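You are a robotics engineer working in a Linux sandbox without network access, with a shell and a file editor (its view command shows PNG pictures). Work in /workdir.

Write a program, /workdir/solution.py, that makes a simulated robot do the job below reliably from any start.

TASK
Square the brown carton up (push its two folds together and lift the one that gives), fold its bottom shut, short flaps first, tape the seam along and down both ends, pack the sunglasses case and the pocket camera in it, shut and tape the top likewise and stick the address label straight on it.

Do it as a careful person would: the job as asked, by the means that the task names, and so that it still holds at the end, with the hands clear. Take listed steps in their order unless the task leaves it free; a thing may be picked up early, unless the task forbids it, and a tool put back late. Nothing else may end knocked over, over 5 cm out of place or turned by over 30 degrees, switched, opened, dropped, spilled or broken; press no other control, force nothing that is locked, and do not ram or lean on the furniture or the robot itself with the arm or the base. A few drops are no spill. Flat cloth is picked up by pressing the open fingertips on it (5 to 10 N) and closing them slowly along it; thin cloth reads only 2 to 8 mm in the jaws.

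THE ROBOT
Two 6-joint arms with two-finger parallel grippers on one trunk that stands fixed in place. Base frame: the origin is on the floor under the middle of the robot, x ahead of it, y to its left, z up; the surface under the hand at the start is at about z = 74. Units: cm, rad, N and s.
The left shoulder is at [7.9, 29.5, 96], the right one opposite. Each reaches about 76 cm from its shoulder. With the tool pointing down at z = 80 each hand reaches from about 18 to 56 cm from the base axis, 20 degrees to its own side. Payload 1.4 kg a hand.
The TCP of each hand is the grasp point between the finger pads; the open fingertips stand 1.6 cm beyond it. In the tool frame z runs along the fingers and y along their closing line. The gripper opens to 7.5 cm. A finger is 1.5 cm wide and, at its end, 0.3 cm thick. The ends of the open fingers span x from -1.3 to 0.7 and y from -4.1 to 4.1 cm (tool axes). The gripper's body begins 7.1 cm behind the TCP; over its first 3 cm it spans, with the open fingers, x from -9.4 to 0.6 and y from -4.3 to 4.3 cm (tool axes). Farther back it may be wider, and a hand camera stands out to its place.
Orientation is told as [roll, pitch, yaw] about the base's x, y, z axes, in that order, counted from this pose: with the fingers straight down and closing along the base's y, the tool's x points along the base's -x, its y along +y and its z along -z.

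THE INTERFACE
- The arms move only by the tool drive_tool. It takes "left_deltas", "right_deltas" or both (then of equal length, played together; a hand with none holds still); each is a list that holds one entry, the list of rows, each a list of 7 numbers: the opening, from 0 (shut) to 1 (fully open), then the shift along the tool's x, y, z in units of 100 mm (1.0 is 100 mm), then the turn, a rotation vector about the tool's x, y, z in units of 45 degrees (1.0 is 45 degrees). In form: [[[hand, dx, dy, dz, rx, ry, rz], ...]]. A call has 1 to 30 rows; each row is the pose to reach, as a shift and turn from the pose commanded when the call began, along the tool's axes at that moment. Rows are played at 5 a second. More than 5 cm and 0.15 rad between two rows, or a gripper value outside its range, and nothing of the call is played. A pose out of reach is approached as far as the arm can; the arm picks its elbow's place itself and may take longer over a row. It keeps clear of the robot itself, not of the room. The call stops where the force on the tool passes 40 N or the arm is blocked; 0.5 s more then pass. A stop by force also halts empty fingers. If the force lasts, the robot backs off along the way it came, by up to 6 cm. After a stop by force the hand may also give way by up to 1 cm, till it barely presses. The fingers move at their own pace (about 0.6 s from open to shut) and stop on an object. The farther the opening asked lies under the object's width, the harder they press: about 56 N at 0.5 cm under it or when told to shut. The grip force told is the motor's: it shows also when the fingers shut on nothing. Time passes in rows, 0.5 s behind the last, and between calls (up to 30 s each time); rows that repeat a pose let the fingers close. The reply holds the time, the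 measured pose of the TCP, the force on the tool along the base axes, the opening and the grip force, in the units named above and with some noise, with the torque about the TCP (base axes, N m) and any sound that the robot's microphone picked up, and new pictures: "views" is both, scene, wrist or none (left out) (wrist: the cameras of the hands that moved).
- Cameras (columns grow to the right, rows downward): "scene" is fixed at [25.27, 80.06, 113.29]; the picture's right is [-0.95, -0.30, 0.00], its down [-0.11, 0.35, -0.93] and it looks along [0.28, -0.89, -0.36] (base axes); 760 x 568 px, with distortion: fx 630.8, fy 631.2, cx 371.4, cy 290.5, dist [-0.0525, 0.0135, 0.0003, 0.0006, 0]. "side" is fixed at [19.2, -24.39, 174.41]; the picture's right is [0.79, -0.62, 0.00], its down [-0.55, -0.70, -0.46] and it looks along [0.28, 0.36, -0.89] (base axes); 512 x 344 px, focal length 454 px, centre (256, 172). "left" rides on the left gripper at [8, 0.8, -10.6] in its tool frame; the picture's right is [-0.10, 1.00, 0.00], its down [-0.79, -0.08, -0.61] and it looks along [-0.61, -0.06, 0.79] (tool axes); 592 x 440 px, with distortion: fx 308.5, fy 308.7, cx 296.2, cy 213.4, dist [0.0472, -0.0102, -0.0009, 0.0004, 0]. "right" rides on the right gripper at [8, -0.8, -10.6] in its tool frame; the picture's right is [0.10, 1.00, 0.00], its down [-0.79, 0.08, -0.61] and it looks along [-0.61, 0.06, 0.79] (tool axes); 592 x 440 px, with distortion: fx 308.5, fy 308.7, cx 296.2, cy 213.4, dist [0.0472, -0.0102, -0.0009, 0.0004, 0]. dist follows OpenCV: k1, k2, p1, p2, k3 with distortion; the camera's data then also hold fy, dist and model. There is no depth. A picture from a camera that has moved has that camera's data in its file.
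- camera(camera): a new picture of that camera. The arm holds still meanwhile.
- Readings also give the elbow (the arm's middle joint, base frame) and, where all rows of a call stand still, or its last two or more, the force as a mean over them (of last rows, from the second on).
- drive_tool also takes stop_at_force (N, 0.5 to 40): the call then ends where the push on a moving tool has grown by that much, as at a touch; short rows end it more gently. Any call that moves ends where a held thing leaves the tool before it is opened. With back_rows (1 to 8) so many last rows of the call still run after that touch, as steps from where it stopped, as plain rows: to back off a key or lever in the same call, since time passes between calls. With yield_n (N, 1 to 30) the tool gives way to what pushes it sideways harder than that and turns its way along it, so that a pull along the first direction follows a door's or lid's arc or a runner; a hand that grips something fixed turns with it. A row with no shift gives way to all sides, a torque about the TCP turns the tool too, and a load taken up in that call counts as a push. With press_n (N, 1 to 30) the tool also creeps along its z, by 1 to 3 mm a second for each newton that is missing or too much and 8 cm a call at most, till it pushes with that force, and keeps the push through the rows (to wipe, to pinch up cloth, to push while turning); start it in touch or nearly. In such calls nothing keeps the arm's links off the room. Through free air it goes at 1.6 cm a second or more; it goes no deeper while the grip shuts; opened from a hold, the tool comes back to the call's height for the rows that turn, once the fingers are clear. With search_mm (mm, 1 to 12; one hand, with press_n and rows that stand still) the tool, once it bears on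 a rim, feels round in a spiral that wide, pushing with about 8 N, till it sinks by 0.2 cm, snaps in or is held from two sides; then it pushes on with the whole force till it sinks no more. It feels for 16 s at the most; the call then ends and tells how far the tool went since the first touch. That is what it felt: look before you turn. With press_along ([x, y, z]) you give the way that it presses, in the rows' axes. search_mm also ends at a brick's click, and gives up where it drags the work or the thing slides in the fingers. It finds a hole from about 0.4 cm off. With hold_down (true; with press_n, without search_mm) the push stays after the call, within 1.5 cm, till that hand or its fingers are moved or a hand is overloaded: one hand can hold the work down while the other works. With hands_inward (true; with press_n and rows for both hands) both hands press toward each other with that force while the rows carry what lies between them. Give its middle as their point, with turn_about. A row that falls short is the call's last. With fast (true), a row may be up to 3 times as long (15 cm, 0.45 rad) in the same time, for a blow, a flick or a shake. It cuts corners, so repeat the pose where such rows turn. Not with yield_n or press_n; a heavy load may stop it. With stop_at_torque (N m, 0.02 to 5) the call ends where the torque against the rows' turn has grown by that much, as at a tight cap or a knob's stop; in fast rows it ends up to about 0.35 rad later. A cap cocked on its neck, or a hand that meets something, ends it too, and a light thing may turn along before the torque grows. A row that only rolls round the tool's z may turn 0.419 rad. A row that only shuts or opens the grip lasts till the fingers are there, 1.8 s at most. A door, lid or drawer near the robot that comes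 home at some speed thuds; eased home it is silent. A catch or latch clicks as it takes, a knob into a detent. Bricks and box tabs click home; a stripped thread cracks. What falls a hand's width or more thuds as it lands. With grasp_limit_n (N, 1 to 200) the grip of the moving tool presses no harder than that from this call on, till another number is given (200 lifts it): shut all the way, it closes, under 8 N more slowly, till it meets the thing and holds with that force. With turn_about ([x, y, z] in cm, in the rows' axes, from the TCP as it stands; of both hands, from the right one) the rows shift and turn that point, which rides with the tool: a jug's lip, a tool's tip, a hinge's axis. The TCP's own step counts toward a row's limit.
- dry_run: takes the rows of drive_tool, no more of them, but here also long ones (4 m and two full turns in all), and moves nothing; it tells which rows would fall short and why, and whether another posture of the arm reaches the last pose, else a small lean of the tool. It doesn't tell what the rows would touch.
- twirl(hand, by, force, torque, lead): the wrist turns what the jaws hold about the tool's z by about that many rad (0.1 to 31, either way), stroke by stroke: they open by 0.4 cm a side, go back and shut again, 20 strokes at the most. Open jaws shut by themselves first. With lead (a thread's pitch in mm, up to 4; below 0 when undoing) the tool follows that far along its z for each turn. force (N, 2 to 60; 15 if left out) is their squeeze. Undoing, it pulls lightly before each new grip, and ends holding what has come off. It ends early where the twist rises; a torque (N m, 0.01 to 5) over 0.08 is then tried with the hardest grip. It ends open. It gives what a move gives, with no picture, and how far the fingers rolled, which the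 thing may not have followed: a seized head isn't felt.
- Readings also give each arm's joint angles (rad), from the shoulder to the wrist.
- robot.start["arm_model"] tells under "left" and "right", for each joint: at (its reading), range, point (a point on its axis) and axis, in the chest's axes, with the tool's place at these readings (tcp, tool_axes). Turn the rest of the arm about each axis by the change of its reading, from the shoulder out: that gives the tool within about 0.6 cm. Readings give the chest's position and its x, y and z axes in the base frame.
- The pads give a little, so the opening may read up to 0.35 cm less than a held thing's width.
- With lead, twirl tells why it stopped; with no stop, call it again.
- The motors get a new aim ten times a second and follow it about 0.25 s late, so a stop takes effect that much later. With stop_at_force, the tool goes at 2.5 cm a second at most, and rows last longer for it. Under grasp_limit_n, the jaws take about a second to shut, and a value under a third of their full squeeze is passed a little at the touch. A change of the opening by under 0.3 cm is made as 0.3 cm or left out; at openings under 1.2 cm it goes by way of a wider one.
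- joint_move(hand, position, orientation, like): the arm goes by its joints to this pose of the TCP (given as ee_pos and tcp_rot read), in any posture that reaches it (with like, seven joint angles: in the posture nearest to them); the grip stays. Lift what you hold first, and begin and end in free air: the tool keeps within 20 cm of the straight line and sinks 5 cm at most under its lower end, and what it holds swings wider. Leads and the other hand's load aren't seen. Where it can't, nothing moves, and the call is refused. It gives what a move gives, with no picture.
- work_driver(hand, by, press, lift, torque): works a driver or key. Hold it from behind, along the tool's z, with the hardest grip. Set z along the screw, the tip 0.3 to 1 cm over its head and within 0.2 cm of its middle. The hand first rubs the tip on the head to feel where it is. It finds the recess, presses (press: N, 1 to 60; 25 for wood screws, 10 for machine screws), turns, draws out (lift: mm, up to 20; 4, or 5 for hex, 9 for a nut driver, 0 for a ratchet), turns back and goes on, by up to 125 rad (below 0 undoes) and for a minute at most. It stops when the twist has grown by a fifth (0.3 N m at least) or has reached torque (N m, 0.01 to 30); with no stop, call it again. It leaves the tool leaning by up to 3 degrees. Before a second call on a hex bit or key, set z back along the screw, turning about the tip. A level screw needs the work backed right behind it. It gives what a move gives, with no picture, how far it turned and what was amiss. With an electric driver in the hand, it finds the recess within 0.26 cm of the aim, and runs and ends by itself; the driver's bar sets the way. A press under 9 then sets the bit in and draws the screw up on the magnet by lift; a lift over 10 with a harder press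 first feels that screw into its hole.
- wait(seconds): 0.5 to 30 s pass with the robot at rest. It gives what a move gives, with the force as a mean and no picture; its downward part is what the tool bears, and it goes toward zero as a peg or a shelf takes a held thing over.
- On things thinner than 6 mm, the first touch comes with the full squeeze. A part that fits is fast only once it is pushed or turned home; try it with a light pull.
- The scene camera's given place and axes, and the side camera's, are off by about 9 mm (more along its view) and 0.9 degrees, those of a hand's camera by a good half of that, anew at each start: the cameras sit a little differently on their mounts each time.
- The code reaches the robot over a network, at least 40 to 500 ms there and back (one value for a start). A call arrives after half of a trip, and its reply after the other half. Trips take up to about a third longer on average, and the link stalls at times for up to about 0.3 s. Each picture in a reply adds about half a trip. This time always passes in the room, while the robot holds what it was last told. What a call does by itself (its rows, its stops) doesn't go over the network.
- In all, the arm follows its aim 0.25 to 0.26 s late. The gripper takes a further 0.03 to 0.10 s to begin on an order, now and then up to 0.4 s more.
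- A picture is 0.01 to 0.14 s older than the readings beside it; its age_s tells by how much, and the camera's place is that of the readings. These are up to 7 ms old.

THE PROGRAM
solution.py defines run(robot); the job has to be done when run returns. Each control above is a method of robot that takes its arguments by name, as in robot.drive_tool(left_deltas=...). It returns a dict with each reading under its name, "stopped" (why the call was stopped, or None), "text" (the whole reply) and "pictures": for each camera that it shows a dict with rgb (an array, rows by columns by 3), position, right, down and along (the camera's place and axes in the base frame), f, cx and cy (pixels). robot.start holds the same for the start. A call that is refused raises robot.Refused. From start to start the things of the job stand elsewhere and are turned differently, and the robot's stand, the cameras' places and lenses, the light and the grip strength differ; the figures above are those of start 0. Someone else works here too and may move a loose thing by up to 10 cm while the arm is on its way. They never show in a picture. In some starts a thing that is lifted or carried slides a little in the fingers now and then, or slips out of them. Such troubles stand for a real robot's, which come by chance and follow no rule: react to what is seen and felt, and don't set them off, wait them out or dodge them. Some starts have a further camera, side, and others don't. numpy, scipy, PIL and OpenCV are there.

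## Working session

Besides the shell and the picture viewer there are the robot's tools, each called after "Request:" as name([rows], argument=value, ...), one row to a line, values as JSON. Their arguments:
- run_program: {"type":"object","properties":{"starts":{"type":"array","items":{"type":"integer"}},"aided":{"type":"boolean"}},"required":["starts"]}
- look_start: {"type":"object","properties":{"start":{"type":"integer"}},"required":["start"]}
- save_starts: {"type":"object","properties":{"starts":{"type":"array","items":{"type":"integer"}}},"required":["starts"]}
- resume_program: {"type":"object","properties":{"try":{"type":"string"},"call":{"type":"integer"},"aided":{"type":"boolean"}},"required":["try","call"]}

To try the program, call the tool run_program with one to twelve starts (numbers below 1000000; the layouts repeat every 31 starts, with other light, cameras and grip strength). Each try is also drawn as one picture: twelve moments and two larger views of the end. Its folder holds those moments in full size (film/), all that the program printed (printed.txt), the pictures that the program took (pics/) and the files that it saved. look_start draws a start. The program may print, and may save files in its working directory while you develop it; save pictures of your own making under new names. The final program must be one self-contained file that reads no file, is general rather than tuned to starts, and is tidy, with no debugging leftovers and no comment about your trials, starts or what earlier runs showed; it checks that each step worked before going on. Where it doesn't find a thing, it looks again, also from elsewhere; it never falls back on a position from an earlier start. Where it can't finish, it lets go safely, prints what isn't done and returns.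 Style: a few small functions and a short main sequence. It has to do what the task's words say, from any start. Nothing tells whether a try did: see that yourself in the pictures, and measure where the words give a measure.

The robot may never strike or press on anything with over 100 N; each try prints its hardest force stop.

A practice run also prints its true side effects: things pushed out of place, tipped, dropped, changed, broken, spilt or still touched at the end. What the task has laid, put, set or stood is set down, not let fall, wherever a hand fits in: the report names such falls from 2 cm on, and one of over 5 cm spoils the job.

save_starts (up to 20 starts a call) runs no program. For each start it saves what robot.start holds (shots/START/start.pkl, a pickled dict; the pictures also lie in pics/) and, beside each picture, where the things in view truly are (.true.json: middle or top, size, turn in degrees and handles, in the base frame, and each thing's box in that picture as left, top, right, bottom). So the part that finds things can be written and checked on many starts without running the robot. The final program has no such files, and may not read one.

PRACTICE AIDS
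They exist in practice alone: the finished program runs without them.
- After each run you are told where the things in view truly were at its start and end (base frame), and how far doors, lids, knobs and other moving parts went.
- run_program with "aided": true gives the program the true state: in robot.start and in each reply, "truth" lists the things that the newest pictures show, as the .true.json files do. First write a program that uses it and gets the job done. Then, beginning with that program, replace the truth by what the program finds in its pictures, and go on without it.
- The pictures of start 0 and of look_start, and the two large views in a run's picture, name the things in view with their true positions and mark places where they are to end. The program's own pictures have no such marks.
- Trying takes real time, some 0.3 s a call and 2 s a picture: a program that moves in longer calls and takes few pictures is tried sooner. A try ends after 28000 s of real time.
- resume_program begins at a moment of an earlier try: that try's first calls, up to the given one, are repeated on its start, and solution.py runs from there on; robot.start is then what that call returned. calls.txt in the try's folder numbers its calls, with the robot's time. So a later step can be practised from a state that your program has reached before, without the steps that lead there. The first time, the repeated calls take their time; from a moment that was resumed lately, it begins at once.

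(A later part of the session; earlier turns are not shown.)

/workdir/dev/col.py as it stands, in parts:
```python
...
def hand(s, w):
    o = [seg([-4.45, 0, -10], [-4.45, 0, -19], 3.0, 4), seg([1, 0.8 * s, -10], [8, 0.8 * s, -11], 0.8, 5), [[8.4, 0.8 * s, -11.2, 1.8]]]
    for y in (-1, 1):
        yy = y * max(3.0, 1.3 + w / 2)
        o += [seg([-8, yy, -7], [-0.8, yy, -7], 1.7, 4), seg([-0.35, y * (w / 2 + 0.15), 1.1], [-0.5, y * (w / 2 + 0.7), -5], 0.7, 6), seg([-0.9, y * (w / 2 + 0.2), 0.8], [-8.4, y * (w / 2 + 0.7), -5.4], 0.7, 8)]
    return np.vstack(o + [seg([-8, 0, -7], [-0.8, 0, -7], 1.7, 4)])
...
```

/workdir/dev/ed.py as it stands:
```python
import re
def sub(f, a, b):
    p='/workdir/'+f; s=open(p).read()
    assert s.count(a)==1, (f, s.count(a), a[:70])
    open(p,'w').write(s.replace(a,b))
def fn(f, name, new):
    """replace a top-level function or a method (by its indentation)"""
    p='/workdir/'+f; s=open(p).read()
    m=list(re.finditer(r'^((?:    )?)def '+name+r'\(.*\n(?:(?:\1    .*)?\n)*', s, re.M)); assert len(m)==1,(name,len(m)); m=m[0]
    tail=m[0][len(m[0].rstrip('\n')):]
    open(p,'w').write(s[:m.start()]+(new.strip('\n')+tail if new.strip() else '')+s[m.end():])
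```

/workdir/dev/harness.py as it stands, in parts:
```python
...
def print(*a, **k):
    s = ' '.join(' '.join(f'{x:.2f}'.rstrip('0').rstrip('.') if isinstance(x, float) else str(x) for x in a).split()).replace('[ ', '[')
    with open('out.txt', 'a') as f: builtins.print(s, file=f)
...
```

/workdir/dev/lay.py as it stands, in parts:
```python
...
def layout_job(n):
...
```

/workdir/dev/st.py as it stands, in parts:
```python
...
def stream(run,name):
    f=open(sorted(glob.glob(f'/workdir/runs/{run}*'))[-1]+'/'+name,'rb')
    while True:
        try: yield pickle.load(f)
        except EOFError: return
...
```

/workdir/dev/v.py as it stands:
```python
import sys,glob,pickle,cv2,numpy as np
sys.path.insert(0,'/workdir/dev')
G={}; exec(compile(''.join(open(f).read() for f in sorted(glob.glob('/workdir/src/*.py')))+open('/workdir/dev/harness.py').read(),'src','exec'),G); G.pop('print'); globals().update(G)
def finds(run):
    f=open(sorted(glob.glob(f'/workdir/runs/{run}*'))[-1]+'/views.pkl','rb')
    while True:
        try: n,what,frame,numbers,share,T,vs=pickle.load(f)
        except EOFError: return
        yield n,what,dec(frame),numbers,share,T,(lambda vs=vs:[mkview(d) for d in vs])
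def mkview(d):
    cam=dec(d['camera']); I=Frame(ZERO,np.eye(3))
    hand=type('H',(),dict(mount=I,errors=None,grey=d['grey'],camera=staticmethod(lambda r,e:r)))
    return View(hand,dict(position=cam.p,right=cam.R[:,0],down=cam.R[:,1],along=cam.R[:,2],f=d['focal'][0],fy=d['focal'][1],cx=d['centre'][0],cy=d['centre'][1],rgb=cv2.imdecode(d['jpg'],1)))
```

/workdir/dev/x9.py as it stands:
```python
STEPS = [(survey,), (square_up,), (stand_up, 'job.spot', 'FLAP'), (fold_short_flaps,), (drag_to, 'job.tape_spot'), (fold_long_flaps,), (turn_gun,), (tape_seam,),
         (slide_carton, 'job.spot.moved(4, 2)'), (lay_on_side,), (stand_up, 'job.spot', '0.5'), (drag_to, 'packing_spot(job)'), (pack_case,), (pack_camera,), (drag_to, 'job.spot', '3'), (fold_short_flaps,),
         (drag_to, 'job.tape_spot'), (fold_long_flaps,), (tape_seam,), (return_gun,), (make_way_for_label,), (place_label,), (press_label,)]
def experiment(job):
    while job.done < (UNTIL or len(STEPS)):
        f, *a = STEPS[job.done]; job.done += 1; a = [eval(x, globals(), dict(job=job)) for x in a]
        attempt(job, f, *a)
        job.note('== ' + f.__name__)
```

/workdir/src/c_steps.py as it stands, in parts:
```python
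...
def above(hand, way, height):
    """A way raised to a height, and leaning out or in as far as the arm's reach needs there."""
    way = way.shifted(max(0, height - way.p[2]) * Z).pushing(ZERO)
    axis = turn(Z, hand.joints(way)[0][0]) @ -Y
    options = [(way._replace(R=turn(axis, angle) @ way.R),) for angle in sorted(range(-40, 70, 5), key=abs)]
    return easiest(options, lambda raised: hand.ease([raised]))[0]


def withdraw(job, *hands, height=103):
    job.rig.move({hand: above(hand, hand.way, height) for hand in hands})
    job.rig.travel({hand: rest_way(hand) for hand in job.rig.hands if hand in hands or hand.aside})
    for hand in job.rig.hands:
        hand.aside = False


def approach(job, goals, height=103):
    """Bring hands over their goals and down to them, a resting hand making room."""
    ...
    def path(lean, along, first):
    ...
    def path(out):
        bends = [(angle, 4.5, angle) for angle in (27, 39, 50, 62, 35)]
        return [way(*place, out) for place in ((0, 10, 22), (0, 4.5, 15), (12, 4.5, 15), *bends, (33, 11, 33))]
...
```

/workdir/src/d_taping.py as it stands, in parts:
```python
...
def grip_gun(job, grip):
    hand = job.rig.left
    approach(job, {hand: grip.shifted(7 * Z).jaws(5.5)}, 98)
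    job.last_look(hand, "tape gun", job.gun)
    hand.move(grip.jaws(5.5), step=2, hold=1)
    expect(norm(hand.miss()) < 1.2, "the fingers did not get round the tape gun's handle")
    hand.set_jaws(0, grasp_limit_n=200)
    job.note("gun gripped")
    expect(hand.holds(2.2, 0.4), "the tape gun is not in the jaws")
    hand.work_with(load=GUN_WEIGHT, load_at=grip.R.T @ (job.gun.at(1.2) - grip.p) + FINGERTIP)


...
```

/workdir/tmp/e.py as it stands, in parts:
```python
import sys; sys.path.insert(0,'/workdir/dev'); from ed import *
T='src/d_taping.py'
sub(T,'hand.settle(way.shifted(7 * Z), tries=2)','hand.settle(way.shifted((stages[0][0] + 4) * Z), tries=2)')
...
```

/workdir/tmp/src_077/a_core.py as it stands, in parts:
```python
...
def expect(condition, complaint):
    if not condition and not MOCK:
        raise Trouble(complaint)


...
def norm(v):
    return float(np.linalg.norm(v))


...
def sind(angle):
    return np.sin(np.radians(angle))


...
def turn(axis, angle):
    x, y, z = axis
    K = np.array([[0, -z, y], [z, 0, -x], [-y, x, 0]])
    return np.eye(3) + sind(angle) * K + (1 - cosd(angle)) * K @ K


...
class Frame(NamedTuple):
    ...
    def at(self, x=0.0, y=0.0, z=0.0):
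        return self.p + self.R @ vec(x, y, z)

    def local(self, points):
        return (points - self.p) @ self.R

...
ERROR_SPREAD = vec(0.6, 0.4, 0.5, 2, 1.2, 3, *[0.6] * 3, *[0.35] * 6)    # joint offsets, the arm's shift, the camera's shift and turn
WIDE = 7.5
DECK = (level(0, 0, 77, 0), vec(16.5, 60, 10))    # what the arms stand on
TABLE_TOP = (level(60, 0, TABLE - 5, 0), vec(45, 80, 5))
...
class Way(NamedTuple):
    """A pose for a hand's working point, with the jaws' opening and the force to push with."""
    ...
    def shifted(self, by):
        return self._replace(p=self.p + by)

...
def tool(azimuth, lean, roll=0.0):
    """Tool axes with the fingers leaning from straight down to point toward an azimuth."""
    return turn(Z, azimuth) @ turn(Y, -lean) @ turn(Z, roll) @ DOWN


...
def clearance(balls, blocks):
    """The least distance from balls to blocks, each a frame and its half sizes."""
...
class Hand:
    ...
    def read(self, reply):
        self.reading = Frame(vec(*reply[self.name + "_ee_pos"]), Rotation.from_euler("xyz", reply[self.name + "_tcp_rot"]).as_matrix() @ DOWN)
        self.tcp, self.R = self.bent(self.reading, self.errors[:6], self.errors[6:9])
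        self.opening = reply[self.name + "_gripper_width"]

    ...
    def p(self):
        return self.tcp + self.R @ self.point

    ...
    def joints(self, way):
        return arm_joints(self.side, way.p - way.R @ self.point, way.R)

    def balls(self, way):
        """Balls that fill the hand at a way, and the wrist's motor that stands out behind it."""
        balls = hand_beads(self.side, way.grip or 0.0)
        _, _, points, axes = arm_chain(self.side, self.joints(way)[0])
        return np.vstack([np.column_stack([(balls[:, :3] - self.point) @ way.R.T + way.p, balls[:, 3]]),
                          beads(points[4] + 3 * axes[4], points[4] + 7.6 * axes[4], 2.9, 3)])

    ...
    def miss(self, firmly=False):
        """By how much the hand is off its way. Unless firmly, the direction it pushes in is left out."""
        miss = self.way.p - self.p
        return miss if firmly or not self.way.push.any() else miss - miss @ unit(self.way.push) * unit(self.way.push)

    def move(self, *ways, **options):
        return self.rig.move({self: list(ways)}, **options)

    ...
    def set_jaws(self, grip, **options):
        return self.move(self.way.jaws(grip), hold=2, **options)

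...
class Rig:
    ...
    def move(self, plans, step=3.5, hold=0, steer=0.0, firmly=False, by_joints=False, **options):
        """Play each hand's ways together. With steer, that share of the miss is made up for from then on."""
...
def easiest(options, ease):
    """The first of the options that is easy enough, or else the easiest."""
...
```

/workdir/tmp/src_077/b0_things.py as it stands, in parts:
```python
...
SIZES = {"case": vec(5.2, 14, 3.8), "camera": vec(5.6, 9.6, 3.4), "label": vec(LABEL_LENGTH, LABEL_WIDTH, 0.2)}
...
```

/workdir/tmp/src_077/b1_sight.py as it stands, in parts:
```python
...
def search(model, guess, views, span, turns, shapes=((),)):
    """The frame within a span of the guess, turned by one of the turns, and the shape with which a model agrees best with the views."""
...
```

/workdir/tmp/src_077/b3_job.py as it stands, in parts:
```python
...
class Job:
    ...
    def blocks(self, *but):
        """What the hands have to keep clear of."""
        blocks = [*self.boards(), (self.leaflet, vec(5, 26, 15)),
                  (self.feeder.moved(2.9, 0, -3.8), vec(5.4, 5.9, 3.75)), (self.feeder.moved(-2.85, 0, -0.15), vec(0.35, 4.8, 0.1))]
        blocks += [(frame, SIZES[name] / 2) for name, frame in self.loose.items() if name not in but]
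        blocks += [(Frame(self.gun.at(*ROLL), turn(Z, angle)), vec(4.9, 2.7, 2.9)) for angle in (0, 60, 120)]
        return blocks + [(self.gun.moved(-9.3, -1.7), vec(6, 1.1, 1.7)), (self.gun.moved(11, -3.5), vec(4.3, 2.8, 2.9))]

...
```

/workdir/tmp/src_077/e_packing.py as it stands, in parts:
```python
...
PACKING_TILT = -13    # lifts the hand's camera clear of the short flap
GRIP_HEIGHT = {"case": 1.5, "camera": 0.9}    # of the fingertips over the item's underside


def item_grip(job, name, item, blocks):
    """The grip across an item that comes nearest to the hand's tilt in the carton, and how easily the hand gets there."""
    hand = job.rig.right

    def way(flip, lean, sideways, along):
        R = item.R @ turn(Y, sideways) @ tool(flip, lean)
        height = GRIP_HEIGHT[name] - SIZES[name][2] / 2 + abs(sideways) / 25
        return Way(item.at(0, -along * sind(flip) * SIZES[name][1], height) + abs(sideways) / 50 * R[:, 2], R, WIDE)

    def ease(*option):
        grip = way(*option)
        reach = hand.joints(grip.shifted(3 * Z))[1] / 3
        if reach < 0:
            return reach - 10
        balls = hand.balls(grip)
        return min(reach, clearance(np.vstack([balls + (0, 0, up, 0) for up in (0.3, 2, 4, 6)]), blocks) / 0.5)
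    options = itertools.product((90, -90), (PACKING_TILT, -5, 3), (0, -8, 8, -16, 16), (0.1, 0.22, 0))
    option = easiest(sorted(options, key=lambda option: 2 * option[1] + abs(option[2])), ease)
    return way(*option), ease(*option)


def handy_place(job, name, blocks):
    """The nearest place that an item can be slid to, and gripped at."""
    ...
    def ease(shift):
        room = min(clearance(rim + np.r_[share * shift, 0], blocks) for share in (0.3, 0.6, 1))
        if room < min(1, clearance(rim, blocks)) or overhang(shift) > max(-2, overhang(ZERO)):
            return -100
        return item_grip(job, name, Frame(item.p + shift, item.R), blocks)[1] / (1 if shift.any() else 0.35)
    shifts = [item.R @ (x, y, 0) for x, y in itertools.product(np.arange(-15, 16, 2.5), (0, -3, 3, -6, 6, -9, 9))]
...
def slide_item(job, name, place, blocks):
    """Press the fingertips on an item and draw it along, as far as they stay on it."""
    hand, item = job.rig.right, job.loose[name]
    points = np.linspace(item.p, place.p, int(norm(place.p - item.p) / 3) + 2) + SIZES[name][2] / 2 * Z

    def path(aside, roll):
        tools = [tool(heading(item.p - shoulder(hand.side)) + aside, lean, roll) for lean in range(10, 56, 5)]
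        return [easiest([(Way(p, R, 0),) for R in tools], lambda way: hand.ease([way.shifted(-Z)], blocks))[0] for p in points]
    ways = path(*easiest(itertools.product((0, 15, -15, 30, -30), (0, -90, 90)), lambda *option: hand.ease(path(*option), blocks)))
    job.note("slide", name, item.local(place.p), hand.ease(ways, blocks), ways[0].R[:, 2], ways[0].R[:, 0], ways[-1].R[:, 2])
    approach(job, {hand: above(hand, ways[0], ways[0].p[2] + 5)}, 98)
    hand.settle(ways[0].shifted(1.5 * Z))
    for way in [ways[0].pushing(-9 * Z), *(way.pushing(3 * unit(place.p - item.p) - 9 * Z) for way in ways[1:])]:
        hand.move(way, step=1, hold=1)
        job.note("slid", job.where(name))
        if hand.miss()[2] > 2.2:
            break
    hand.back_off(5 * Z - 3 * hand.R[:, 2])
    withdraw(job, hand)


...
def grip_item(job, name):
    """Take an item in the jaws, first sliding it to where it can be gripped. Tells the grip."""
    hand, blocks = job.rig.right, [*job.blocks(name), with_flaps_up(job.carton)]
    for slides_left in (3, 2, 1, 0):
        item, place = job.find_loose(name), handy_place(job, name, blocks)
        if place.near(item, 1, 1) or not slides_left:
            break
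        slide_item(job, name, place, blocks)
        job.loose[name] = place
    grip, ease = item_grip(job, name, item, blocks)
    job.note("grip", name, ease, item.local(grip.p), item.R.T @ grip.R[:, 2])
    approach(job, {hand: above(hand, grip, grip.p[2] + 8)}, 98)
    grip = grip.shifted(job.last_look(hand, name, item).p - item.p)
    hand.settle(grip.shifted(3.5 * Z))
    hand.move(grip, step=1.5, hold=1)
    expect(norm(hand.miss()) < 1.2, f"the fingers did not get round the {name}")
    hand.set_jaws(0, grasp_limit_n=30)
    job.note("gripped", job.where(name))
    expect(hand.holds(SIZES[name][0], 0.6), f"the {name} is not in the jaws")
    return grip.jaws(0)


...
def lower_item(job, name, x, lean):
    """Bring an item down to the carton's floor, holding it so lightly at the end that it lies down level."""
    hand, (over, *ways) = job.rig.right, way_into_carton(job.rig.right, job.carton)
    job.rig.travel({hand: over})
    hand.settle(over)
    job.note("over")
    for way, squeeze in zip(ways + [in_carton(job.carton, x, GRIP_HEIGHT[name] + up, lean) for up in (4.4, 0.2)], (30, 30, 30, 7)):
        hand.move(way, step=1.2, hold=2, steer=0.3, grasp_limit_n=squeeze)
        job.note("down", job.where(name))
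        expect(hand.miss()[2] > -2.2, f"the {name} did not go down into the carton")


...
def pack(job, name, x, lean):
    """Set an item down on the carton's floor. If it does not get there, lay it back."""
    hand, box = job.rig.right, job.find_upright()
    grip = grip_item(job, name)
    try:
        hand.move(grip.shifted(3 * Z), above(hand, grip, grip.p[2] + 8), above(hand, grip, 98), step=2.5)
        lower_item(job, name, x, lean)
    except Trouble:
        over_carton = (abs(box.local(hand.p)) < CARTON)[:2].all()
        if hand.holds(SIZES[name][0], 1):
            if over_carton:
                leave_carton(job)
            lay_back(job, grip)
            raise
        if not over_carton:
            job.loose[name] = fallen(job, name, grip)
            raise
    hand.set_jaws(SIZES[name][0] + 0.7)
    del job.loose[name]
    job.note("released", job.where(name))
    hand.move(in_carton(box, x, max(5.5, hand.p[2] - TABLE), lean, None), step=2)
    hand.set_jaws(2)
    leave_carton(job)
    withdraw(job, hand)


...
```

```bash
cd /workdir && dev/ti 077_start67 301 308 left 'blue tape gun'; dev/ti 077_start88 696 703 left 'blue tape gun'; dev/ti 077_start75 784 790 right 'brown carton'; cat dev/st.py | head -30; cat > dev/g10.py <<'E'
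import pickle,glob,re,numpy as np,sys
# pins of the second strip in the true carton's frame
for d in sorted(glob.glob('/workdir/runs/07[47]_*')):
    L=open(d+'/out.txt').read().split('\n'); out=[]
    for i,l in enumerate(L):
        if ' sag ' in l and all(' pin ' in x for x in L[i+1:i+3]) and ' pin ' not in L[i+4]:
            s=re.search(r'seam \[(\S+) (\S+?)\] (\S+)',L[i-2].replace(' ]',']')); c=np.array([float(s[1]),float(s[2])]); a=np.radians(float(s[3])); ax=np.array([np.cos(a),np.sin(a)])
            e=re.search(r'err\[(\S+) (\S+?)\]',L[i-2].replace(' ]',']')); e=np.array([float(e[1]),float(e[2])])@ax
            xs=[(np.array(re.search(r' R\[(.*?)\]',x)[1].split(),float)[:2]-c)@ax for x in L[i+1:i+4] if ' pin ' in x]
            out.append(f'err{e:.1f} '+' '.join(f'{x:.1f}' for x in xs))
    print(d[-11:],' | '.join(out))
E
python3 dev/g10.py
```

```text
301 t513 [31.8 53.2 77. ]F[0 0 0]w2.18 [37.2,49.1,78.1]y-55t0  
302 t514 [31.8 53.2 77. ]F[0 0 0]w2.18 [37.2,49.1,78.1]y-55t0  
303 t516 [32.1 53.2 86.5]F[-1  0 -4]w2.18 [37.5,49.1,85.0]y-55t14  
304 t520 [ 53.5  27.9 113.3]F[ 0  0 -4]w2.18 [49.3,22.7,111.1]y-114t100  
305 t522 [ 58.7  22.1 113.8]F[-2  0 -4]w2.18 [54.5,16.9,111.4]y-114t100  
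306 t522 [ 58.9  22.2 113.5]F[-1  0 -4]w2.18 [54.7,17.0,111.1]y-115t100  
307 t524 [ 59.   22.1 113.2]F[-1  1 -5]w2.18 [54.9,16.9,110.9]y-115t100  
308 t526 [ 59.   22.1 113.2]F[-1  0 -4]w2.18 [54.9,16.9,110.9]y-115t100  
696 t1439 [28.3 50.1 76.9]F[0 0 1]w2.18 [34.1,45.3,78.1]y-56t0  
697 t1440 [28.3 50.1 76.9]F[0 0 1]w2.18 [34.1,45.3,78.1]y-56t0  
698 t1442 [28.5 49.7 86.7]F[ 1  0 -5]w2.18 [34.2,45.1,83.8]y-56t22  
699 t1447 [ 48.6  32.3 107.3]F[ 0  0 -4]w2.18 [47.1,26.0,104.6]y-99t104  
700 t1449 [ 54.4  27.1 108. ]F[-1 -1 -5]w2.18 [52.9,20.9,105.1]y-99t105  
701 t1450 [ 54.5  27.  107.4]F[-2  0 -4]w2.18 [53.1,20.8,104.5]y-99t105  
702 t1452 [ 54.6  27.1 107.2]F[-2 -1 -4]w2.18 [53.2,20.8,104.4]y-99t105  
703 t1455 [ 54.6  27.1 107.2]F[-1  0 -5]w2.18 [53.2,20.8,104.4]y-99t105  
784 t1319 [ 30.8  -8.7 102.8]F[ 0  0 -1]w7.46 [45.6,-3.9,79.2]y-130t90  
785 t1320 [ 30.8  -8.7 102.8]F[ 0  0 -1]w7.46 [45.6,-3.9,79.2]y-130t90  
787 t1323 [43.3 -4.7 90.4]F[-3  0  0]w4.16 [45.6,-3.9,79.2]y-130t90  
788 t1325 [43.7 -5.3 86.4]F[ 2 -2  3]w1.19 [45.3,-3.7,79.2]y-131t90  
789 t1327 [41.  -6.7 81.8]F[ 0  0 -1]w0.00 [43.6,-3.1,79.2]y-136t90  
790 t1328 [41.  -6.7 81.8]F[0 0 0]w0.00 [43.6,-3.1,79.2]y-136t90  
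from v import *
def stream(run,name):
    f=open(sorted(glob.glob(f'/workdir/runs/{run}*'))[-1]+'/'+name,'rb')
    while True:
        try: yield pickle.load(f)
        except EOFError: return
def load(run,n):
    pic = dict(position=[0, 0, 0], right=X, down=Y, along=Z)
    fake = type('F', (), dict(start=dict(pictures=dict(left=pic, right=pic), **{n + k: v for n in ('left', 'right') for k, v in (('_ee_pos', [30, 0, 100]), ('_tcp_rot', [0, 0, 0]), ('_gripper_width', 7.5))})))
    job=Job(fake); st=dec(next(s for k,s in stream(run,'state.pkl') if k==n)); vars(job).update(st['job']); job.T=st['T']; job.note=lambda *a: builtins.print(*a)
    for h,d in zip(job.rig.hands,st['hands']): vars(h).update(d)
    return job
074_start31 err0.1 5.6 5.4 5.3
074_start39 err0.7 5.8 5.5 5.5 | err0.6 5.4 5.4 5.3
074_start40 err0.1 5.5 5.4 5.4 | err-0.1 5.7 5.6 5.5 | err0.3 5.7 5.7 5.6
074_start41 err0.4 5.7 5.7 5.5
074_start53 err0.1 5.6 5.6 5.5 | err0.2 6.3 5.0 | err0.3 5.9 5.8 5.7
074_start54 err0.2 5.6 5.6 5.5
074_start55 err0.2 5.5 5.5 5.4 | err0.3 5.5 5.4 5.4
074_start56 err0.3 5.7 5.6 5.6 | err0.1 5.9 5.8 5.7
077_start62 err0.1 5.7 5.5 5.4
077_start67 err0.4 5.7 5.6 5.4 | err0.3 5.8 5.7 5.5
077_start71 err0.1 5.4 5.3 5.4 | err0.2 5.6 5.6 5.5
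077_start72 
077_start73 err-0.4 5.6 5.5 5.5 | err-0.3 5.5 5.6 5.5
077_start75 err0.4 5.5 5.6 5.5 | err0.4 5.5 5.5 5.3 | err0.6 6.3 5.0 | err0.4 5.6 5.6 5.4
077_start78 err0.0 5.6 5.5 5.5 | err0.0 5.7 5.7 5.6
077_start80 err-0.3 5.7 5.7 5.7 | err-0.3 5.7 5.6 5.5 | err-0.1 5.6 5.6 5.5 | err-0.2 5.7 5.7 5.6
077_start84 err0.2 5.6 5.6 5.4 | err0.4 5.5 5.5 5.6
077_start85 err0.2 5.7 5.6 5.5 | err0.5 5.7 5.6 5.5
077_start87 err0.2 5.4 5.5 5.5 | err0.0 5.5 5.5 5.4 | err0.2 5.7 5.7 5.6
077_start88 err0.1 5.7 5.7 5.6 | err0.2 5.8 5.7 5.7
```

```bash
cd /workdir && cat > dev/g10.py <<'E'
from st import *
import re
for d in sorted(glob.glob('/workdir/runs/077_*')):
    run=d.split('/')[-1]; R=list(stream(run,'replies.pkl')); S={k:s for k,s in stream(run,'state.pkl')}; out=[]
    for n,r in R:
        if 'left_ee_pos' not in r: continue
        for h,name in enumerate(('left','right')):
            g=S[n]['hands'][h]['way'][2][2]; w=r[name+'_gripper_width']
            if g is not None and w-g>0.6 and r[name+'_grip_force']<5: out.append(f'{n}{name[0]}:{w:.1f}')
    print(run[-7:],' '.join(out))
E
cd dev; python3 g10.py; sed -n '786,789p' ../runs/077_start75/calls.txt | cut -c1-200
```

```text
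start62 147r:2.6 148r:0.7 163l:1.5 212l:3.3 212r:3.3 330r:4.2 331r:0.8 388r:2.7 402r:3.0 452r:2.4 475r:0.8
start67 161l:1.3 214l:2.8 214r:2.7 379r:1.9 438r:2.3 452r:0.7 524r:2.6 525r:1.1 579r:1.6 594l:1.3 643l:1.9 643r:1.9 756r:3.9 757r:1.9 843r:2.3 883r:4.7 884r:1.5 893l:1.9
start71 135r:1.7 150l:3.0 151l:0.9 200l:3.5 200r:3.6 327r:4.5 328r:2.7 387r:2.6 401r:4.2 402r:0.8 473r:1.2 507r:2.7 565r:2.0 580l:2.7 630l:3.9 630r:3.9 631l:1.2 631r:1.2 732r:4.5 733r:2.4 813r:3.3
start72 
start73 156r:1.3 171l:2.1 224l:1.1 224r:1.1 355r:3.5 356r:1.6 429r:3.5 501r:2.7 502r:0.8 530r:5.9 556r:1.2 619l:1.1 619r:1.1 730r:3.5
start75 146r:2.6 147r:0.9 162l:2.4 216l:3.6 216r:3.6 347r:4.5 348r:3.0 401r:4.5 402r:2.4 466r:2.7 480r:4.5 481r:1.3 552r:2.0 607r:2.4 608r:0.8 627l:1.7 680l:2.4 680r:2.4 787r:4.2 788r:1.2 828r:4.8 829r:3.2
start78 161r:1.7 176l:1.8 225l:3.0 225r:3.0 226l:0.8 345r:4.5 346r:2.4 404r:2.9 418r:3.6 491r:2.7 546r:2.8 562l:2.4 611l:3.3 611r:3.3 713r:4.5 714r:1.5
start80 149r:2.9 150r:1.1 165l:1.8 214l:3.3 214r:3.3 346r:4.5 347r:2.8 399r:4.5 452r:4.5 453r:3.0 506r:4.2 507r:2.7
start84 151r:2.1 166l:1.8 215l:4.2 215r:4.2 343r:3.9 344r:1.5 405r:3.3 419r:4.2 420r:0.8 492r:2.1 548r:2.5 563l:3.0 564l:0.9 613l:1.5 613r:1.5 719r:4.8 720r:1.1 810r:2.4 859r:5.1 860r:2.4 869l:4.2 870l:0.9
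start85 160l:1.0 213l:1.9 213r:1.9 337r:3.9 338r:1.9 397r:1.9 484r:1.8 498r:1.9 530r:5.4 531r:4.6 532r:4.3 533r:4.3 559r:1.6 574l:1.3 627r:0.6 826r:1.9 866r:3.9 876l:3.1
start87 148r:2.3 163l:2.4 212l:3.9 212r:3.9 213l:1.2 213r:1.4 334r:4.5 335r:2.1 389r:4.2 390r:2.2 451r:3.3 465r:3.6 539r:0.8 593r:2.5 608l:2.7 658l:1.5 658r:1.5 762r:1.8 852r:2.7 893r:3.9 894r:1.2 903l:3.0
start88 173r:1.3 188l:2.1 359r:2.7 417r:1.9 431r:3.5 504r:1.4 561r:1.0 576l:1.7 775r:3.1
786 1320.4 s camera
787 1323.0 s drive_tool
788 1325.0 s drive_tool
789 1326.6 s drive_tool
```

```bash
cd /workdir && dev/r 077_start88 104 150 130; dev/ti 077_start88 113 119 left 'brown carton' | cut -c1-90; dev/r 074_start41 108 120 130;  dev/ti 074_start41 114 119 left 'brown carton' | cut -c1-90
```

```text
[104] crease 14.42 0 19 L[33.4 31. 74.4]e[0.3 -0.1 0. ] R[33. -0.7 77.5]e[-0.2 -0. -0. ] C[32.7,20.8,74.2]y-92t0 lw=13
[105] crease 24.42 0 19 L[33.3 30.8 74.4]e[0.4 0.2 0. ] R[33. -0. 79.]e[-0.2 0.2 0.7] C[32.8,20.7,74.2]y-92t0 lw=19
[106] crease 34.42 0 19 L[33.4 30.8 74.4]e[0.4 0.2 0. ] R[33.1 1.3 81.8]e[-0.2 0.2 -0.1] C[32.8,20.7,74.2]y-92t0 lw=32
[107] crease 44.42 0 19 L[33.4 30.9 74.4]e[0.3 0.1 0. ] R[33.1 2.5 83.5]e[-0.2 0.7 0. ] C[32.8,20.7,74.2]y-92t0 lw=41
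[109] crease 54.42 0 19 L[33.5 31. 74.4]e[0.2 -0.1 0. ] R[33.5 6.9 86.5]e[-0.6 -1.6 -1.5] C[32.9,20.7,74.2]y-92t0 lw=64
[111] crease 55 2.67 19 L[34.5 28.9 74.3]e[-0.9 -0.7 0.1] R[32.7 2.5 84.8]e[0.2 0.2 0.2] C[33.1,18.7,74.2]y-95t0 lw=51
[113] crease 55 5.33 19 L[34.4 25.9 74.4]e[-0.9 -0.3 0. ] R[32.8 0.1 85.2]e[0.1 -0. -0.2] C[33.0,15.7,74.2]y-95t0 lw=55
[114] crease 55 8 19 L[33.9 23.4 74.4]e[-0.4 -0.5 -0. ] R[32.7 -2.6 85.1]e[0.1 -0. -0. ] C[32.7,13.3,74.2]y-94t0 lw=54
[115] crease 55 8 48 L[33.8 23.2 74.4]e[-0.3 -0.2 -0. ] R[32.7 -2.6 85.1]e[0.1 0. 0. ] C[32.7,13.3,74.2]y-94t0 lw=54
[117] crease 64.8 8 48 L[33.8 23.1 74.4]e[-0.3 -0.1 -0. ] R[32.7 -1. 86.2]e[0.1 0.3 0. ] C[32.6,13.1,74.2]y-94t0 lw=62
[118] crease 74.6 8 48 L[33.7 23. 74.4]e[-0.3 -0.1 -0. ] R[32.8 0.5 86.9]e[0. 0.5 0.1] C[32.6,13.1,74.3]y-94t0 lw=70
[119] STOP stopped in row 3 (left hand): the force on the tool passed its limit at 40 N (the readings are from after the stop); th
square_up: stopped in row 3 (left hand): the force on the tool passed its limit at 40 N (the readings are from after the stop); th
[119] TROUBLE L[33.2 22.2 74.5]e[0. 0. 0.] R[33. 3.5 87.9]e[0. 0. 0.] C[32.2,11.6,74.4]y-93t1 fbf=1 lw=93
[130] seen lying carton [32.1 13. ] 0 [54.] q78 err[0.3 0.1]1
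[134] crease 54.13 0 48 L[32.3 24. 74.5]e[-0.3 -0.6 -0.1] R[32.2 -2.5 85.2]e[-0. 0.1 -0.3] C[31.7,13.8,74.2]y-91t0 fbf=1 lw=53
[136] crease 62.13 0 48 L[32.5 23.6 74.5]e[-0.4 -0.2 -0.1] R[32.4 -0. 86.6]e[-0.3 -0.7 -0.7] C[31.7,13.5,74.3]y-91t1 fbf=1 lw=66
[137] crease 62.13 0 48 L[32.5 23.6 74.5]e[-0.4 -0.2 -0.1] R[32.4 -0.2 86.5]e[-0.3 -0.5 -0.5] C[31.7,13.5,74.3]y-90t1 fbf=1 lw=66
[138] crease 62.13 0 48 L[32.4 23.6 74.5]e[-0.3 -0.2 -0.1] R[32.5 -0.5 86.3]e[-0.3 -0.3 -0.4] C[31.7,13.5,74.3]y-90t1 fbf=1 lw=65
[139] crease 62.13 0 48 L[32.4 23.6 74.5]e[-0.3 -0.1 -0.1] R[32.5 -0.4 86.3]e[-0.3 -0.3 -0.4] C[31.7,13.5,74.3]y-90t1 fbf=1 lw=65
[140] crease 70.5 0 48 L[32.4 23.5 74.5]e[-0.3 -0.1 -0.1] R[32.4 0.7 86.8]e[-0.2 0.1 -0.1] C[31.7,13.5,74.3]y-90t1 fbf=1 lw=70
[141] crease 78.88 0 48 L[32.4 23.5 74.5]e[-0.3 -0.1 -0.1] R[32.4 2.5 87.4]e[-0.2 -0.1 -0.1] C[31.6,13.5,74.4]y-90t1 fbf=1 lw=80
[142] crease 87.25 0 48 L[32.3 23.2 74.5]e[-0.2 0.3 -0.1] R[32.2 4.6 87.8]e[-0. -0.6 -0.3] C[31.5,13.1,74.4]y-91t1 fbf=1 lw=93
[143] crease 95.63 0 48 L[32.1 22.9 74.5]e[0. 0.6 -0.1] R[32.1 6.1 87.5]e[0.1 -0.3 -0. ] C[31.3,12.7,74.4]y-91t2 fbf=1 lw=102
[144] crease 104 0 48 L[32.1 22.9 74.5]e[0. 0.5 -0.1] R[32. 7.6 87. ]e[0.2 -0.2 0.1] C[31.3,12.7,74.5]y-91t2 fbf=1 lw=110
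[145] steep L[32. 22.8 74.5]e[0.1 0.6 -0.1] R[31.9 7.8 86.9]e[0.2 -0.3 0.3] C[31.3,12.6,74.5]y-91t2 fbf=1 ltf=3 lw=112
[146] left gone L[32.1 33.4 88.7]e[-0. 0.1 0.3] R[31.8 7.7 86.5]e[0.4 -0.3 0.7] C[31.1,11.7,74.2]y-91t0 fbf=1 ltf=1 lw=114
[148] pressed L[32.1 33.4 88.8]e[-0.1 0.1 0.2] R[31.7 11.1 83.7]e[0.4 1.1 -0.3] C[31.1,11.7,74.2]y-91t0 fbf=1 ltf=1 lw=135
[149] released L[32.1 33.4 88.8]e[-0.1 0.1 0.2] R[32.1 6.1 87.3]e[0. -0.4 0.2] C[30.9,10.6,74.2]y-91t0 fbf=1 ltf=1 lw=110
113 t222 [33.8 26.  75.6]F[ 2 12  2]w0.00 [33.0,15.7,74.2]y-95t0  
114 t224 [33.2 23.4 75.7]F[ 0 13  4]w0.00 [32.7,13.3,74.2]y-94t0  
115 t226 [33.  24.  74.9]F[-2 21 14]w0.00 [32.7,13.3,74.2]y-94t0  
116 t228 [33.  23.9 74.9]F[-1 18 13]w0.00 [32.7,13.2,74.2]y-94t0  
117 t229 [33.  23.9 74.9]F[ 1 18 13]w0.00 [32.6,13.1,74.2]y-94t0  
118 t230 [32.9 23.9 74.8]F[ 0 20 14]w0.00 [32.6,13.1,74.3]y-94t0  
119 t233 [32.4 23.  74.9]F[0 2 2]w0.00 [32.2,11.6,74.4]y-93t1  stopped in row 3 (left hand
[117] steep L[43.8 26.4 74.6]e[-0.1 0.1 -0.2] R[44.5 10.8 87. ]e[-0.2 -0.3 0.2] C[45.2,16.8,74.3]y-88t1 fbf=1 lw=106
[118] left gone L[43.3 36.3 88.5]e[0. 0.2 0.5] R[44.4 10.8 86.8]e[-0.1 -0.3 0.3] C[45.0,16.5,74.2]y-88t0 fbf=1 lw=106
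[119] STOP stopped in row 6 (right hand): the force on the tool passed its limit at 40 N (the readings are from after the stop); t
square_up: stopped in row 6 (right hand): the force on the tool passed its limit at 40 N (the readings are from after the stop); t
[119] TROUBLE L[43.4 36.2 88.6]e[-0. 0.2 0.4] R[43.8 13.4 84.2]e[0. 0. 0.] C[44.6,14.8,74.2]y-87t0 fbf=1 lw=133
114 t179 [43.9 28.  75. ]F[2 6 5]w0.00 [45.2,16.8,74.4]y-88t1  
115 t180 [43.9 28.  75. ]F[1 3 5]w0.00 [45.2,16.8,74.4]y-88t1  
116 t181 [43.9 28.1 75. ]F[2 4 4]w0.00 [45.2,16.8,74.4]y-88t1  
117 t182 [43.9 28.1 75. ]F[1 5 5]w0.00 [45.2,16.8,74.3]y-88t1  
118 t184 [43.4 37.6 89.5]F[2 1 0]w0.00 [45.0,16.5,74.2]y-88t0  
119 t186 [43.5 37.6 89.5]F[-1  0  0]w0.00 [44.6,14.8,74.2]y-87t0  stopped in row 6 (right 
```

```bash
cd /workdir && python3 - <<'E'
import sys; sys.path.insert(0,'/workdir/dev')
from ed import *
sub('src/a_core.py','WIDE = 7.5\n','WIDE, FULL_GRIP = 7.5, 200\n')
sub('src/d_taping.py','grasp_limit_n=200','grasp_limit_n=FULL_GRIP')
sub('src/c_steps.py','    job.rig.move({hand: above(hand, hand.way, height) for hand in hands})\n','    job.rig.move({hand: above(hand, hand.way, height) for hand in hands}, grasp_limit_n=FULL_GRIP)\n')
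sub('src/e_packing.py','hand.set_jaws(2)','hand.set_jaws(2, grasp_limit_n=FULL_GRIP)')
sub('src/e_packing.py','GRIP_HEIGHT = {"case": 1.5, "camera": 0.9}    #','GRIP_HEIGHT = 0.9    #')
sub('src/e_packing.py','height = GRIP_HEIGHT[name] -','height = GRIP_HEIGHT -')
sub('src/e_packing.py','GRIP_HEIGHT[name] + up, lean) for up in (4.4, 0.2)], (30, 30, 30, 7))','GRIP_HEIGHT + up, lean) for up in (4.4, 1.4, 0.2)], (30, 30, 30, 30, 7))')
sub('src/e_packing.py','for up in (0.3, 2, 4, 6)]), blocks) / 0.5)','for up in (0.3, 2, 4, 6)]), blocks) / 0.5, 1.5 - abs(option[2]) / 16)')
sub('src/e_packing.py','else 0.35)','else 0.6)')
E
dev/mk x9.py; cd dev; cat > g11.py <<'E'
from lay import *
import time, multiprocessing as mp
def one(n):
    job=layout_job(n); hand=job.rig.right; o=[n]
    for name in ('case','camera'):
        B=job.blocks(name); it=job.loose[name]; pl=handy_place(job,name,B); g,e=item_grip(job,name,pl,B)
        o+=[name,it.local(pl.p)[:2].round(1),'e%.2f'%e,'r%.0f'%hand.joints(g.shifted(3*Z))[1],'c%.2f'%clearance(hand.balls(g),B),pl.local(g.p)[1:].round(1),np.degrees(np.arcsin((pl.R.T@g.R[:,2])[:2])).round()]
        del job.loose[name]
    return ' '.join(' '.join(map(str,o)).split())
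for s in mp.Pool(2).map(one,[int(a) for a in sys.argv[1:]] or range(31)): print(s)
E
python3 g11.py
```

```text
0 case [-0. 6.] e0.50 r2 c0.23 [ 0. -0.7] [-16. 3.] camera [12.5 6. ] e1.00 r3 c0.61 [-0. -0.6] [ -8. -13.]
1 case [0. 0.] e1.50 r42 c0.59 [ 0. -1.] [ -0. -13.] camera [0. 0.] e1.50 r46 c0.99 [-1. -0.8] [ -0. -13.]
2 case [0. 0.] e1.50 r42 c0.59 [ 0. -1.] [ -0. -13.] camera [0. 0.] e1.50 r49 c0.99 [-1. -0.8] [ -0. -13.]
3 case [0. 0.] e1.50 r33 c0.59 [ 0. -1.] [ -0. -13.] camera [0. 0.] e1.50 r42 c0.99 [-1. -0.8] [ -0. -13.]
4 case [0. 0.] e1.50 r8 c0.59 [ 0. -1.] [ -0. -13.] camera [0. 0.] e1.50 r29 c0.99 [-1. -0.8] [ -0. -13.]
5 case [0. 0.] e1.50 r29 c0.59 [ 0. -1.] [ -0. -13.] camera [ 2.5 -0. ] e1.50 r8 c0.98 [-1. -0.8] [ -0. -13.]
6 case [0. 0.] e1.50 r39 c0.59 [ 0. -1.] [ -0. -13.] camera [0. 0.] e1.50 r38 c0.99 [-1. -0.8] [ -0. -13.]
7 case [0. 0.] e1.50 r25 c0.59 [ 0. -1.] [ -0. -13.] camera [0. 0.] e1.50 r41 c0.99 [-1. -0.8] [ -0. -13.]
8 case [0. 0.] e1.50 r6 c0.59 [ 0. -1.] [ -0. -13.] camera [0. 0.] e1.50 r30 c0.99 [-1. -0.8] [ -0. -13.]
9 case [0. 0.] e1.50 r8 c0.59 [ 0. -1.] [ -0. -13.] camera [ 5. -0.] e1.00 r8 c0.61 [-1. -0.6] [ -8. -13.]
10 case [ 0. -3.] e1.47 r4 c0.89 [-1.4 -1. ] [0. 3.] camera [ 2.5 -3. ] e1.00 r5 c0.61 [-2.1 -0.6] [-8. 3.]
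11 case [0. 0.] e1.50 r8 c0.89 [-3.1 -1. ] [0. 3.] camera [ 0. -3.] e1.48 r4 c1.00 [-2.1 -0.8] [0. 3.]
12 case [0. 0.] e1.50 r18 c0.59 [ 0. -1.] [ -0. -13.] camera [0. 0.] e1.50 r28 c0.99 [-1. -0.8] [ -0. -13.]
13 case [0. 0.] e1.50 r14 c0.59 [ 0. -1.] [-0. 13.] camera [0. 0.] e1.50 r27 c0.99 [ 1. -0.8] [-0. 13.]
14 case [0. 0.] e1.50 r13 c0.59 [ 0. -1.] [ -0. -13.] camera [0. 0.] e1.50 r33 c0.99 [-1. -0.8] [ -0. -13.]
15 case [0. 0.] e1.48 r25 c0.45 [ 0. -1.] [ -0. -13.] camera [0. 0.] e1.50 r40 c0.99 [-1. -0.8] [ -0. -13.]
16 case [0. 0.] e1.50 r30 c0.59 [ 0. -1.] [-0. 13.] camera [0. 0.] e1.50 r30 c0.99 [ 1. -0.8] [-0. 13.]
17 case [0. 0.] e1.50 r25 c0.59 [ 0. -1.] [-0. 13.] camera [0. 0.] e1.50 r30 c0.99 [ 1. -0.8] [-0. 13.]
18 case [0. 0.] e1.50 r12 c0.59 [ 0. -1.] [-0. 13.] camera [0. 0.] e1.50 r8 c0.99 [ 1. -0.8] [-0. 13.]
19 case [0. 0.] e1.50 r19 c0.59 [ 0. -1.] [ -0. -13.] camera [0. 0.] e1.50 r19 c0.99 [-1. -0.8] [ -0. -13.]
20 case [0. 0.] e1.50 r36 c0.59 [ 0. -1.] [ -0. -13.] camera [0. 0.] e1.50 r42 c0.99 [-1. -0.8] [ -0. -13.]
21 case [0. 0.] e1.50 r10 c0.59 [ 0. -1.] [-0. 13.] camera [0. 0.] e1.50 r19 c0.99 [-1. -0.8] [ -0. -13.]
22 case [0. 0.] e1.50 r38 c0.59 [ 0. -1.] [ -0. -13.] camera [0. 0.] e1.50 r24 c0.99 [-1. -0.8] [ -0. -13.]
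23 case [0. 0.] e0.81 r2 c0.50 [-3.1 -1. ] [-0. -5.] camera [ 5. -0.] e1.00 r3 c0.61 [-1. -0.6] [-8. 3.]
24 case [0. 0.] e1.50 r21 c0.59 [ 0. -1.] [ -0. -13.] camera [0. 0.] e1.00 r5 c0.61 [-1. -0.6] [ -8. -13.]
25 case [0. 0.] e1.50 r23 c0.59 [ 0. -1.] [ -0. -13.] camera [0. 0.] e1.00 r5 c0.61 [-1. -0.6] [ -8. -13.]
26 case [0. 0.] e1.50 r23 c0.59 [ 0. -1.] [ -0. -13.] camera [0. 0.] e1.50 r26 c0.99 [-1. -0.8] [ -0. -13.]
27 case [0. 0.] e1.50 r33 c0.59 [ 0. -1.] [ -0. -13.] camera [0. 0.] e1.50 r40 c0.99 [-1. -0.8] [ -0. -13.]
28 case [0. 0.] e1.50 r39 c0.59 [ 0. -1.] [ -0. -13.] camera [0. 0.] e1.50 r46 c0.99 [-1. -0.8] [ -0. -13.]
29 case [0. 0.] e1.50 r40 c0.59 [ 0. -1.] [ -0. -13.] camera [0. 0.] e1.50 r36 c0.99 [-1. -0.8] [ -0. -13.]
30 case [0. 0.] e1.50 r11 c0.59 [ 0. -1.] [ -0. -13.] camera [0. 0.] e1.50 r38 c0.99 [-1. -0.8] [ -0. -13.]
```

```bash
cd /workdir && python3 - <<'E'
import sys; sys.path.insert(0,'/workdir/dev')
from ed import *
fn('src/e_packing.py','item_grip','''def item_grip(job, name, item, blocks):
    """A deep, square grip across an item, near to the hand's tilt in the carton, and how easily the hand gets there."""
    hand = job.rig.right

    def way(flip, lean, sideways, along, higher):
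        R = item.R @ turn(Y, sideways) @ tool(flip, lean)
        height = GRIP_HEIGHT + higher - SIZES[name][2] / 2 + abs(sideways) / 25
        return Way(item.at(0, -along * sind(flip) * SIZES[name][1], height) + abs(sideways) / 50 * R[:, 2], R, WIDE)

    def ease(flip, lean, sideways, along, higher):
        grip = way(flip, lean, sideways, along, higher)
        reach = hand.joints(grip.shifted(3 * Z))[1] / 3
        if reach < 0:
            return reach - 10
        balls = hand.balls(grip)
        room = clearance(np.vstack([balls + (0, 0, up, 0) for up in (0.3, 2, 4, 6)]), blocks)
        return min(reach, room / 0.5, 1.5 - abs(sideways) / 16 - higher)
    options = itertools.product((90, -90), (PACKING_TILT, -5, 3), (0, -8, 8, -16, 16), (0.1, 0.22, 0), (0, 0.4))
    option = easiest(sorted(options, key=lambda option: 2 * option[1] + abs(option[2])), ease)
    return way(*option), ease(*option)
''')
sub('src/e_packing.py','''    approach(job, {hand: above(hand, grip, grip.p[2] + 8)}, 98)
''','''    expect(ease > -0.5, f"the hand does not get at the {name}")
    approach(job, {hand: above(hand, grip, grip.p[2] + 8)}, 98)
''')
sub('src/e_packing.py','if hand.miss()[2] > 2.2:','if norm(hand.miss(firmly=True)) > 2:')
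E
dev/mk x9.py; cd dev; python3 g11.py 0 1 9 10 11 13 15 23 24; ls ../runs/077_start62/film
```

```text
0 case [-0. 6.] e0.50 r2 c0.23 [ 0. -0.7] [-16. 3.] camera [12.5 6. ] e1.00 r3 c0.61 [-0. -0.6] [ -8. -13.]
1 case [0. 0.] e1.10 r43 c0.48 [-1.4 -0.6] [ -0. -13.] camera [0. 0.] e1.50 r46 c0.99 [-1. -0.8] [ -0. -13.]
9 case [0. 0.] e1.10 r8 c0.48 [-1.4 -0.6] [ -0. -13.] camera [ 5. -0.] e1.00 r8 c0.61 [-1. -0.6] [ -8. -13.]
10 case [ 0. -3.] e1.47 r4 c0.89 [-1.4 -1. ] [0. 3.] camera [ 2.5 -3. ] e1.00 r5 c0.61 [-2.1 -0.6] [-8. 3.]
11 case [0. 0.] e1.50 r8 c0.89 [-3.1 -1. ] [0. 3.] camera [ 0. -3.] e1.48 r4 c1.00 [-2.1 -0.8] [0. 3.]
13 case [0. 0.] e1.10 r18 c0.48 [ 1.4 -0.6] [-0. 13.] camera [0. 0.] e1.50 r27 c0.99 [ 1. -0.8] [-0. 13.]
15 case [0. 0.] e1.10 r27 c0.48 [-1.4 -0.6] [ -0. -13.] camera [0. 0.] e1.50 r40 c0.99 [-1. -0.8] [ -0. -13.]
23 case [0. 0.] e0.81 r2 c0.50 [-3.1 -1. ] [-0. -5.] camera [ 5. -0.] e1.00 r3 c0.61 [-1. -0.6] [-8. 3.]
24 case [0. 0.] e1.10 r23 c0.48 [-1.4 -0.6] [ -0. -13.] camera [0. 0.] e1.00 r5 c0.61 [-1. -0.6] [ -8. -13.]
00_0s.png
01_40s.png
02_65s.png
03_111s.png
04_158s.png
05_240s.png
06_298s.png
07_463s.png
08_639s.png
09_835s.png
10_933s.png
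11_1053s.png
```

```bash
cd /workdir && dev/r 077_start71 808 900 175 | sed 's/ C\[.*//'; ls runs/077_start71/seen_8*
```

```text
[808] seen tape gun [43.1 38.3] 4 q100 err[-1.3 0.2]0
[809] == return_gun
[812] seen carton [39.5 0.6] -40 [7. 99. 92. 108. 86.] q80 err[0. 0.1]1
[812] way [0. 0. 0.] 0.24 1.25
[815] held 0.38 L[46. 9.2 79.1]e[0.1 -0.7 0.5] R[32.7 -7.6 79.7]e[0.1 0.3 -0.2]
[816] held 0.41 L[46. 9.3 79.1]e[0.3 -0.5 0.5] R[32.7 -7.6 79.7]e[-0.1 -0. -0.2]
[817] carried L[44.7 10. 79.1]e[0. -0.1 0.4] R[33.5 -8.3 79.7]e[0.6 -0.5 -0.1]
[818] carried L[43.1 10.9 79.2]e[0. -0.2 0.3] R[35.3 -9. 79.7]e[0.5 -0.5 -0.1]
[819] carried L[41.2 11.4 79.3]e[0.1 -0.2 0.2] R[37.5 -9.6 79.6]e[0.1 -0.4 -0.1]
[820] carried L[39.3 11.4 79.5]e[0.1 -0. 0. ] R[39.4 -9.8 79.6]e[0.1 -0.4 -0. ]
[826] seen carton [39.8 0.4] 0 [-1. 89. 92. 90. 83.] q68 err[0.2 -0.7]2
[826] == make_way_for_label
[829] seen label [46. -25.] 173 q79 err[0.1 -0.5]1
[833] seen carton [39.8 0.4] 0 [-1. 88. 91. 119. 83.] q79 err[0.2 -0.8]2
[833] plan right -97.5 -90 15 16 1.25 25 10 -2
[838] at label [46.4, -25.2, 82.7] y82.0 t0 [82.6, 82.8] R[50.7 -27.6 82. ]e[-0.1 -0. 0.5]
[839] pinched [46.1, -25.0, 84.0] y79.0 t9 [82.7, 85.3] R[50.9 -27.6 84.8]e[-0.3 0. 0.2]
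[840] lifted [46.1, -25.6, 95.5] y74.0 t35 [92.1, 99.0] R[50.6 -27.5 98.5]e[0. -0.1 0.5]
[846] seen hanging [37.4 -1.6] 99 [-2. -0. 0. 6. -6. 7.] q45 err[-2. -3.4]-80
[846] hanging [37.0, 0.2, 91.0] y-2.0 t42 [86.9, 95.1] 1.82 22.45 R[35.5 -4.6 94.8]e[0.1 -0. -0. ]
[849] lay [38.8, 3.6, 87.4] y4.0 t28 [84.5, 90.3] R[37. -1.8 90.1]e[-0.1 -0. -0.1]
[850] lay [38.8, 3.5, 87.2] y5.0 t26 [84.5, 89.9] R[36.9 -1.9 89.6]e[-0.2 -0.1 -0.2]
[851] lay [38.6, 3.3, 86.8] y6.0 t22 [84.5, 89.2] R[36.7 -2.2 88.9]e[-0.1 -0.1 0. ]
[852] lay [38.5, 3.2, 86.6] y6.0 t20 [84.5, 88.7] R[36.6 -2.3 88.4]e[-0.2 -0. -0. ]
[853] lay [38.4, 3.2, 86.2] y6.0 t16 [84.5, 88.0] R[36.3 -2.4 87.8]e[-0.1 -0. 0.1]
[856] pressed [38.3, 3.1, 86.2] y9.0 t23 [84.5, 88.0] R[36.3 -2.5 87.7]e[-0.1 0. 0.1]
[858] let go [38.3, 2.7, 84.7] y8.0 t6 [84.5, 85.0] R[33.2 -2. 87.9]e[0. 0. -0.]
[863] == place_label
[883] dabbed [38.3, 2.7, 84.5] y8.0 t0 [84.5, 84.5] L[35.2 -3.3 86.8]e[0.1 -0.2 0.3]
[888] seen carton [39.7 1.8] 2 [-1. 90. 90. 91. 85.] q75 err[0.2 -0.6]2
[891] seen label [37.4 3.2] 98 q83 err[-0.4 -0.2]0
[891] == press_label
runs/077_start71/seen_808.jpg
runs/077_start71/seen_812.jpg
runs/077_start71/seen_826.jpg
runs/077_start71/seen_829.jpg
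runs/077_start71/seen_833.jpg
runs/077_start71/seen_846.jpg
runs/077_start71/seen_888.jpg
runs/077_start71/seen_891.jpg
```

```bash
cd /workdir && Q=crease,flaps,calibrated dev/mk x9.py 077_start62 444 && dev/mock 0 1
```

```text
Traceback (most recent call last):
  File "/workdir/dev/mk", line 11, in <module>
    L=[(next(r['clock'] for k,r in stream(run,'replies.pkl') if k==int(n)),next(st for st in stream(run,'state.pkl') if st[0]==int(n))) for run,n in zip(sys.argv[2::2],sys.argv[3::2])]
        ~~~~^^^^^^^^^^^^^^^^^^^^^^^^^^^^^^^^^^^^^^^^^^^^^^^^^^^^^^^^^^^^^^
  File "/workdir/dev/mk", line 11, in <genexpr>
    L=[(next(r['clock'] for k,r in stream(run,'replies.pkl') if k==int(n)),next(st for st in stream(run,'state.pkl') if st[0]==int(n))) for run,n in zip(sys.argv[2::2],sys.argv[3::2])]
             ~^^^^^^^^^
KeyError: 'clock'
```

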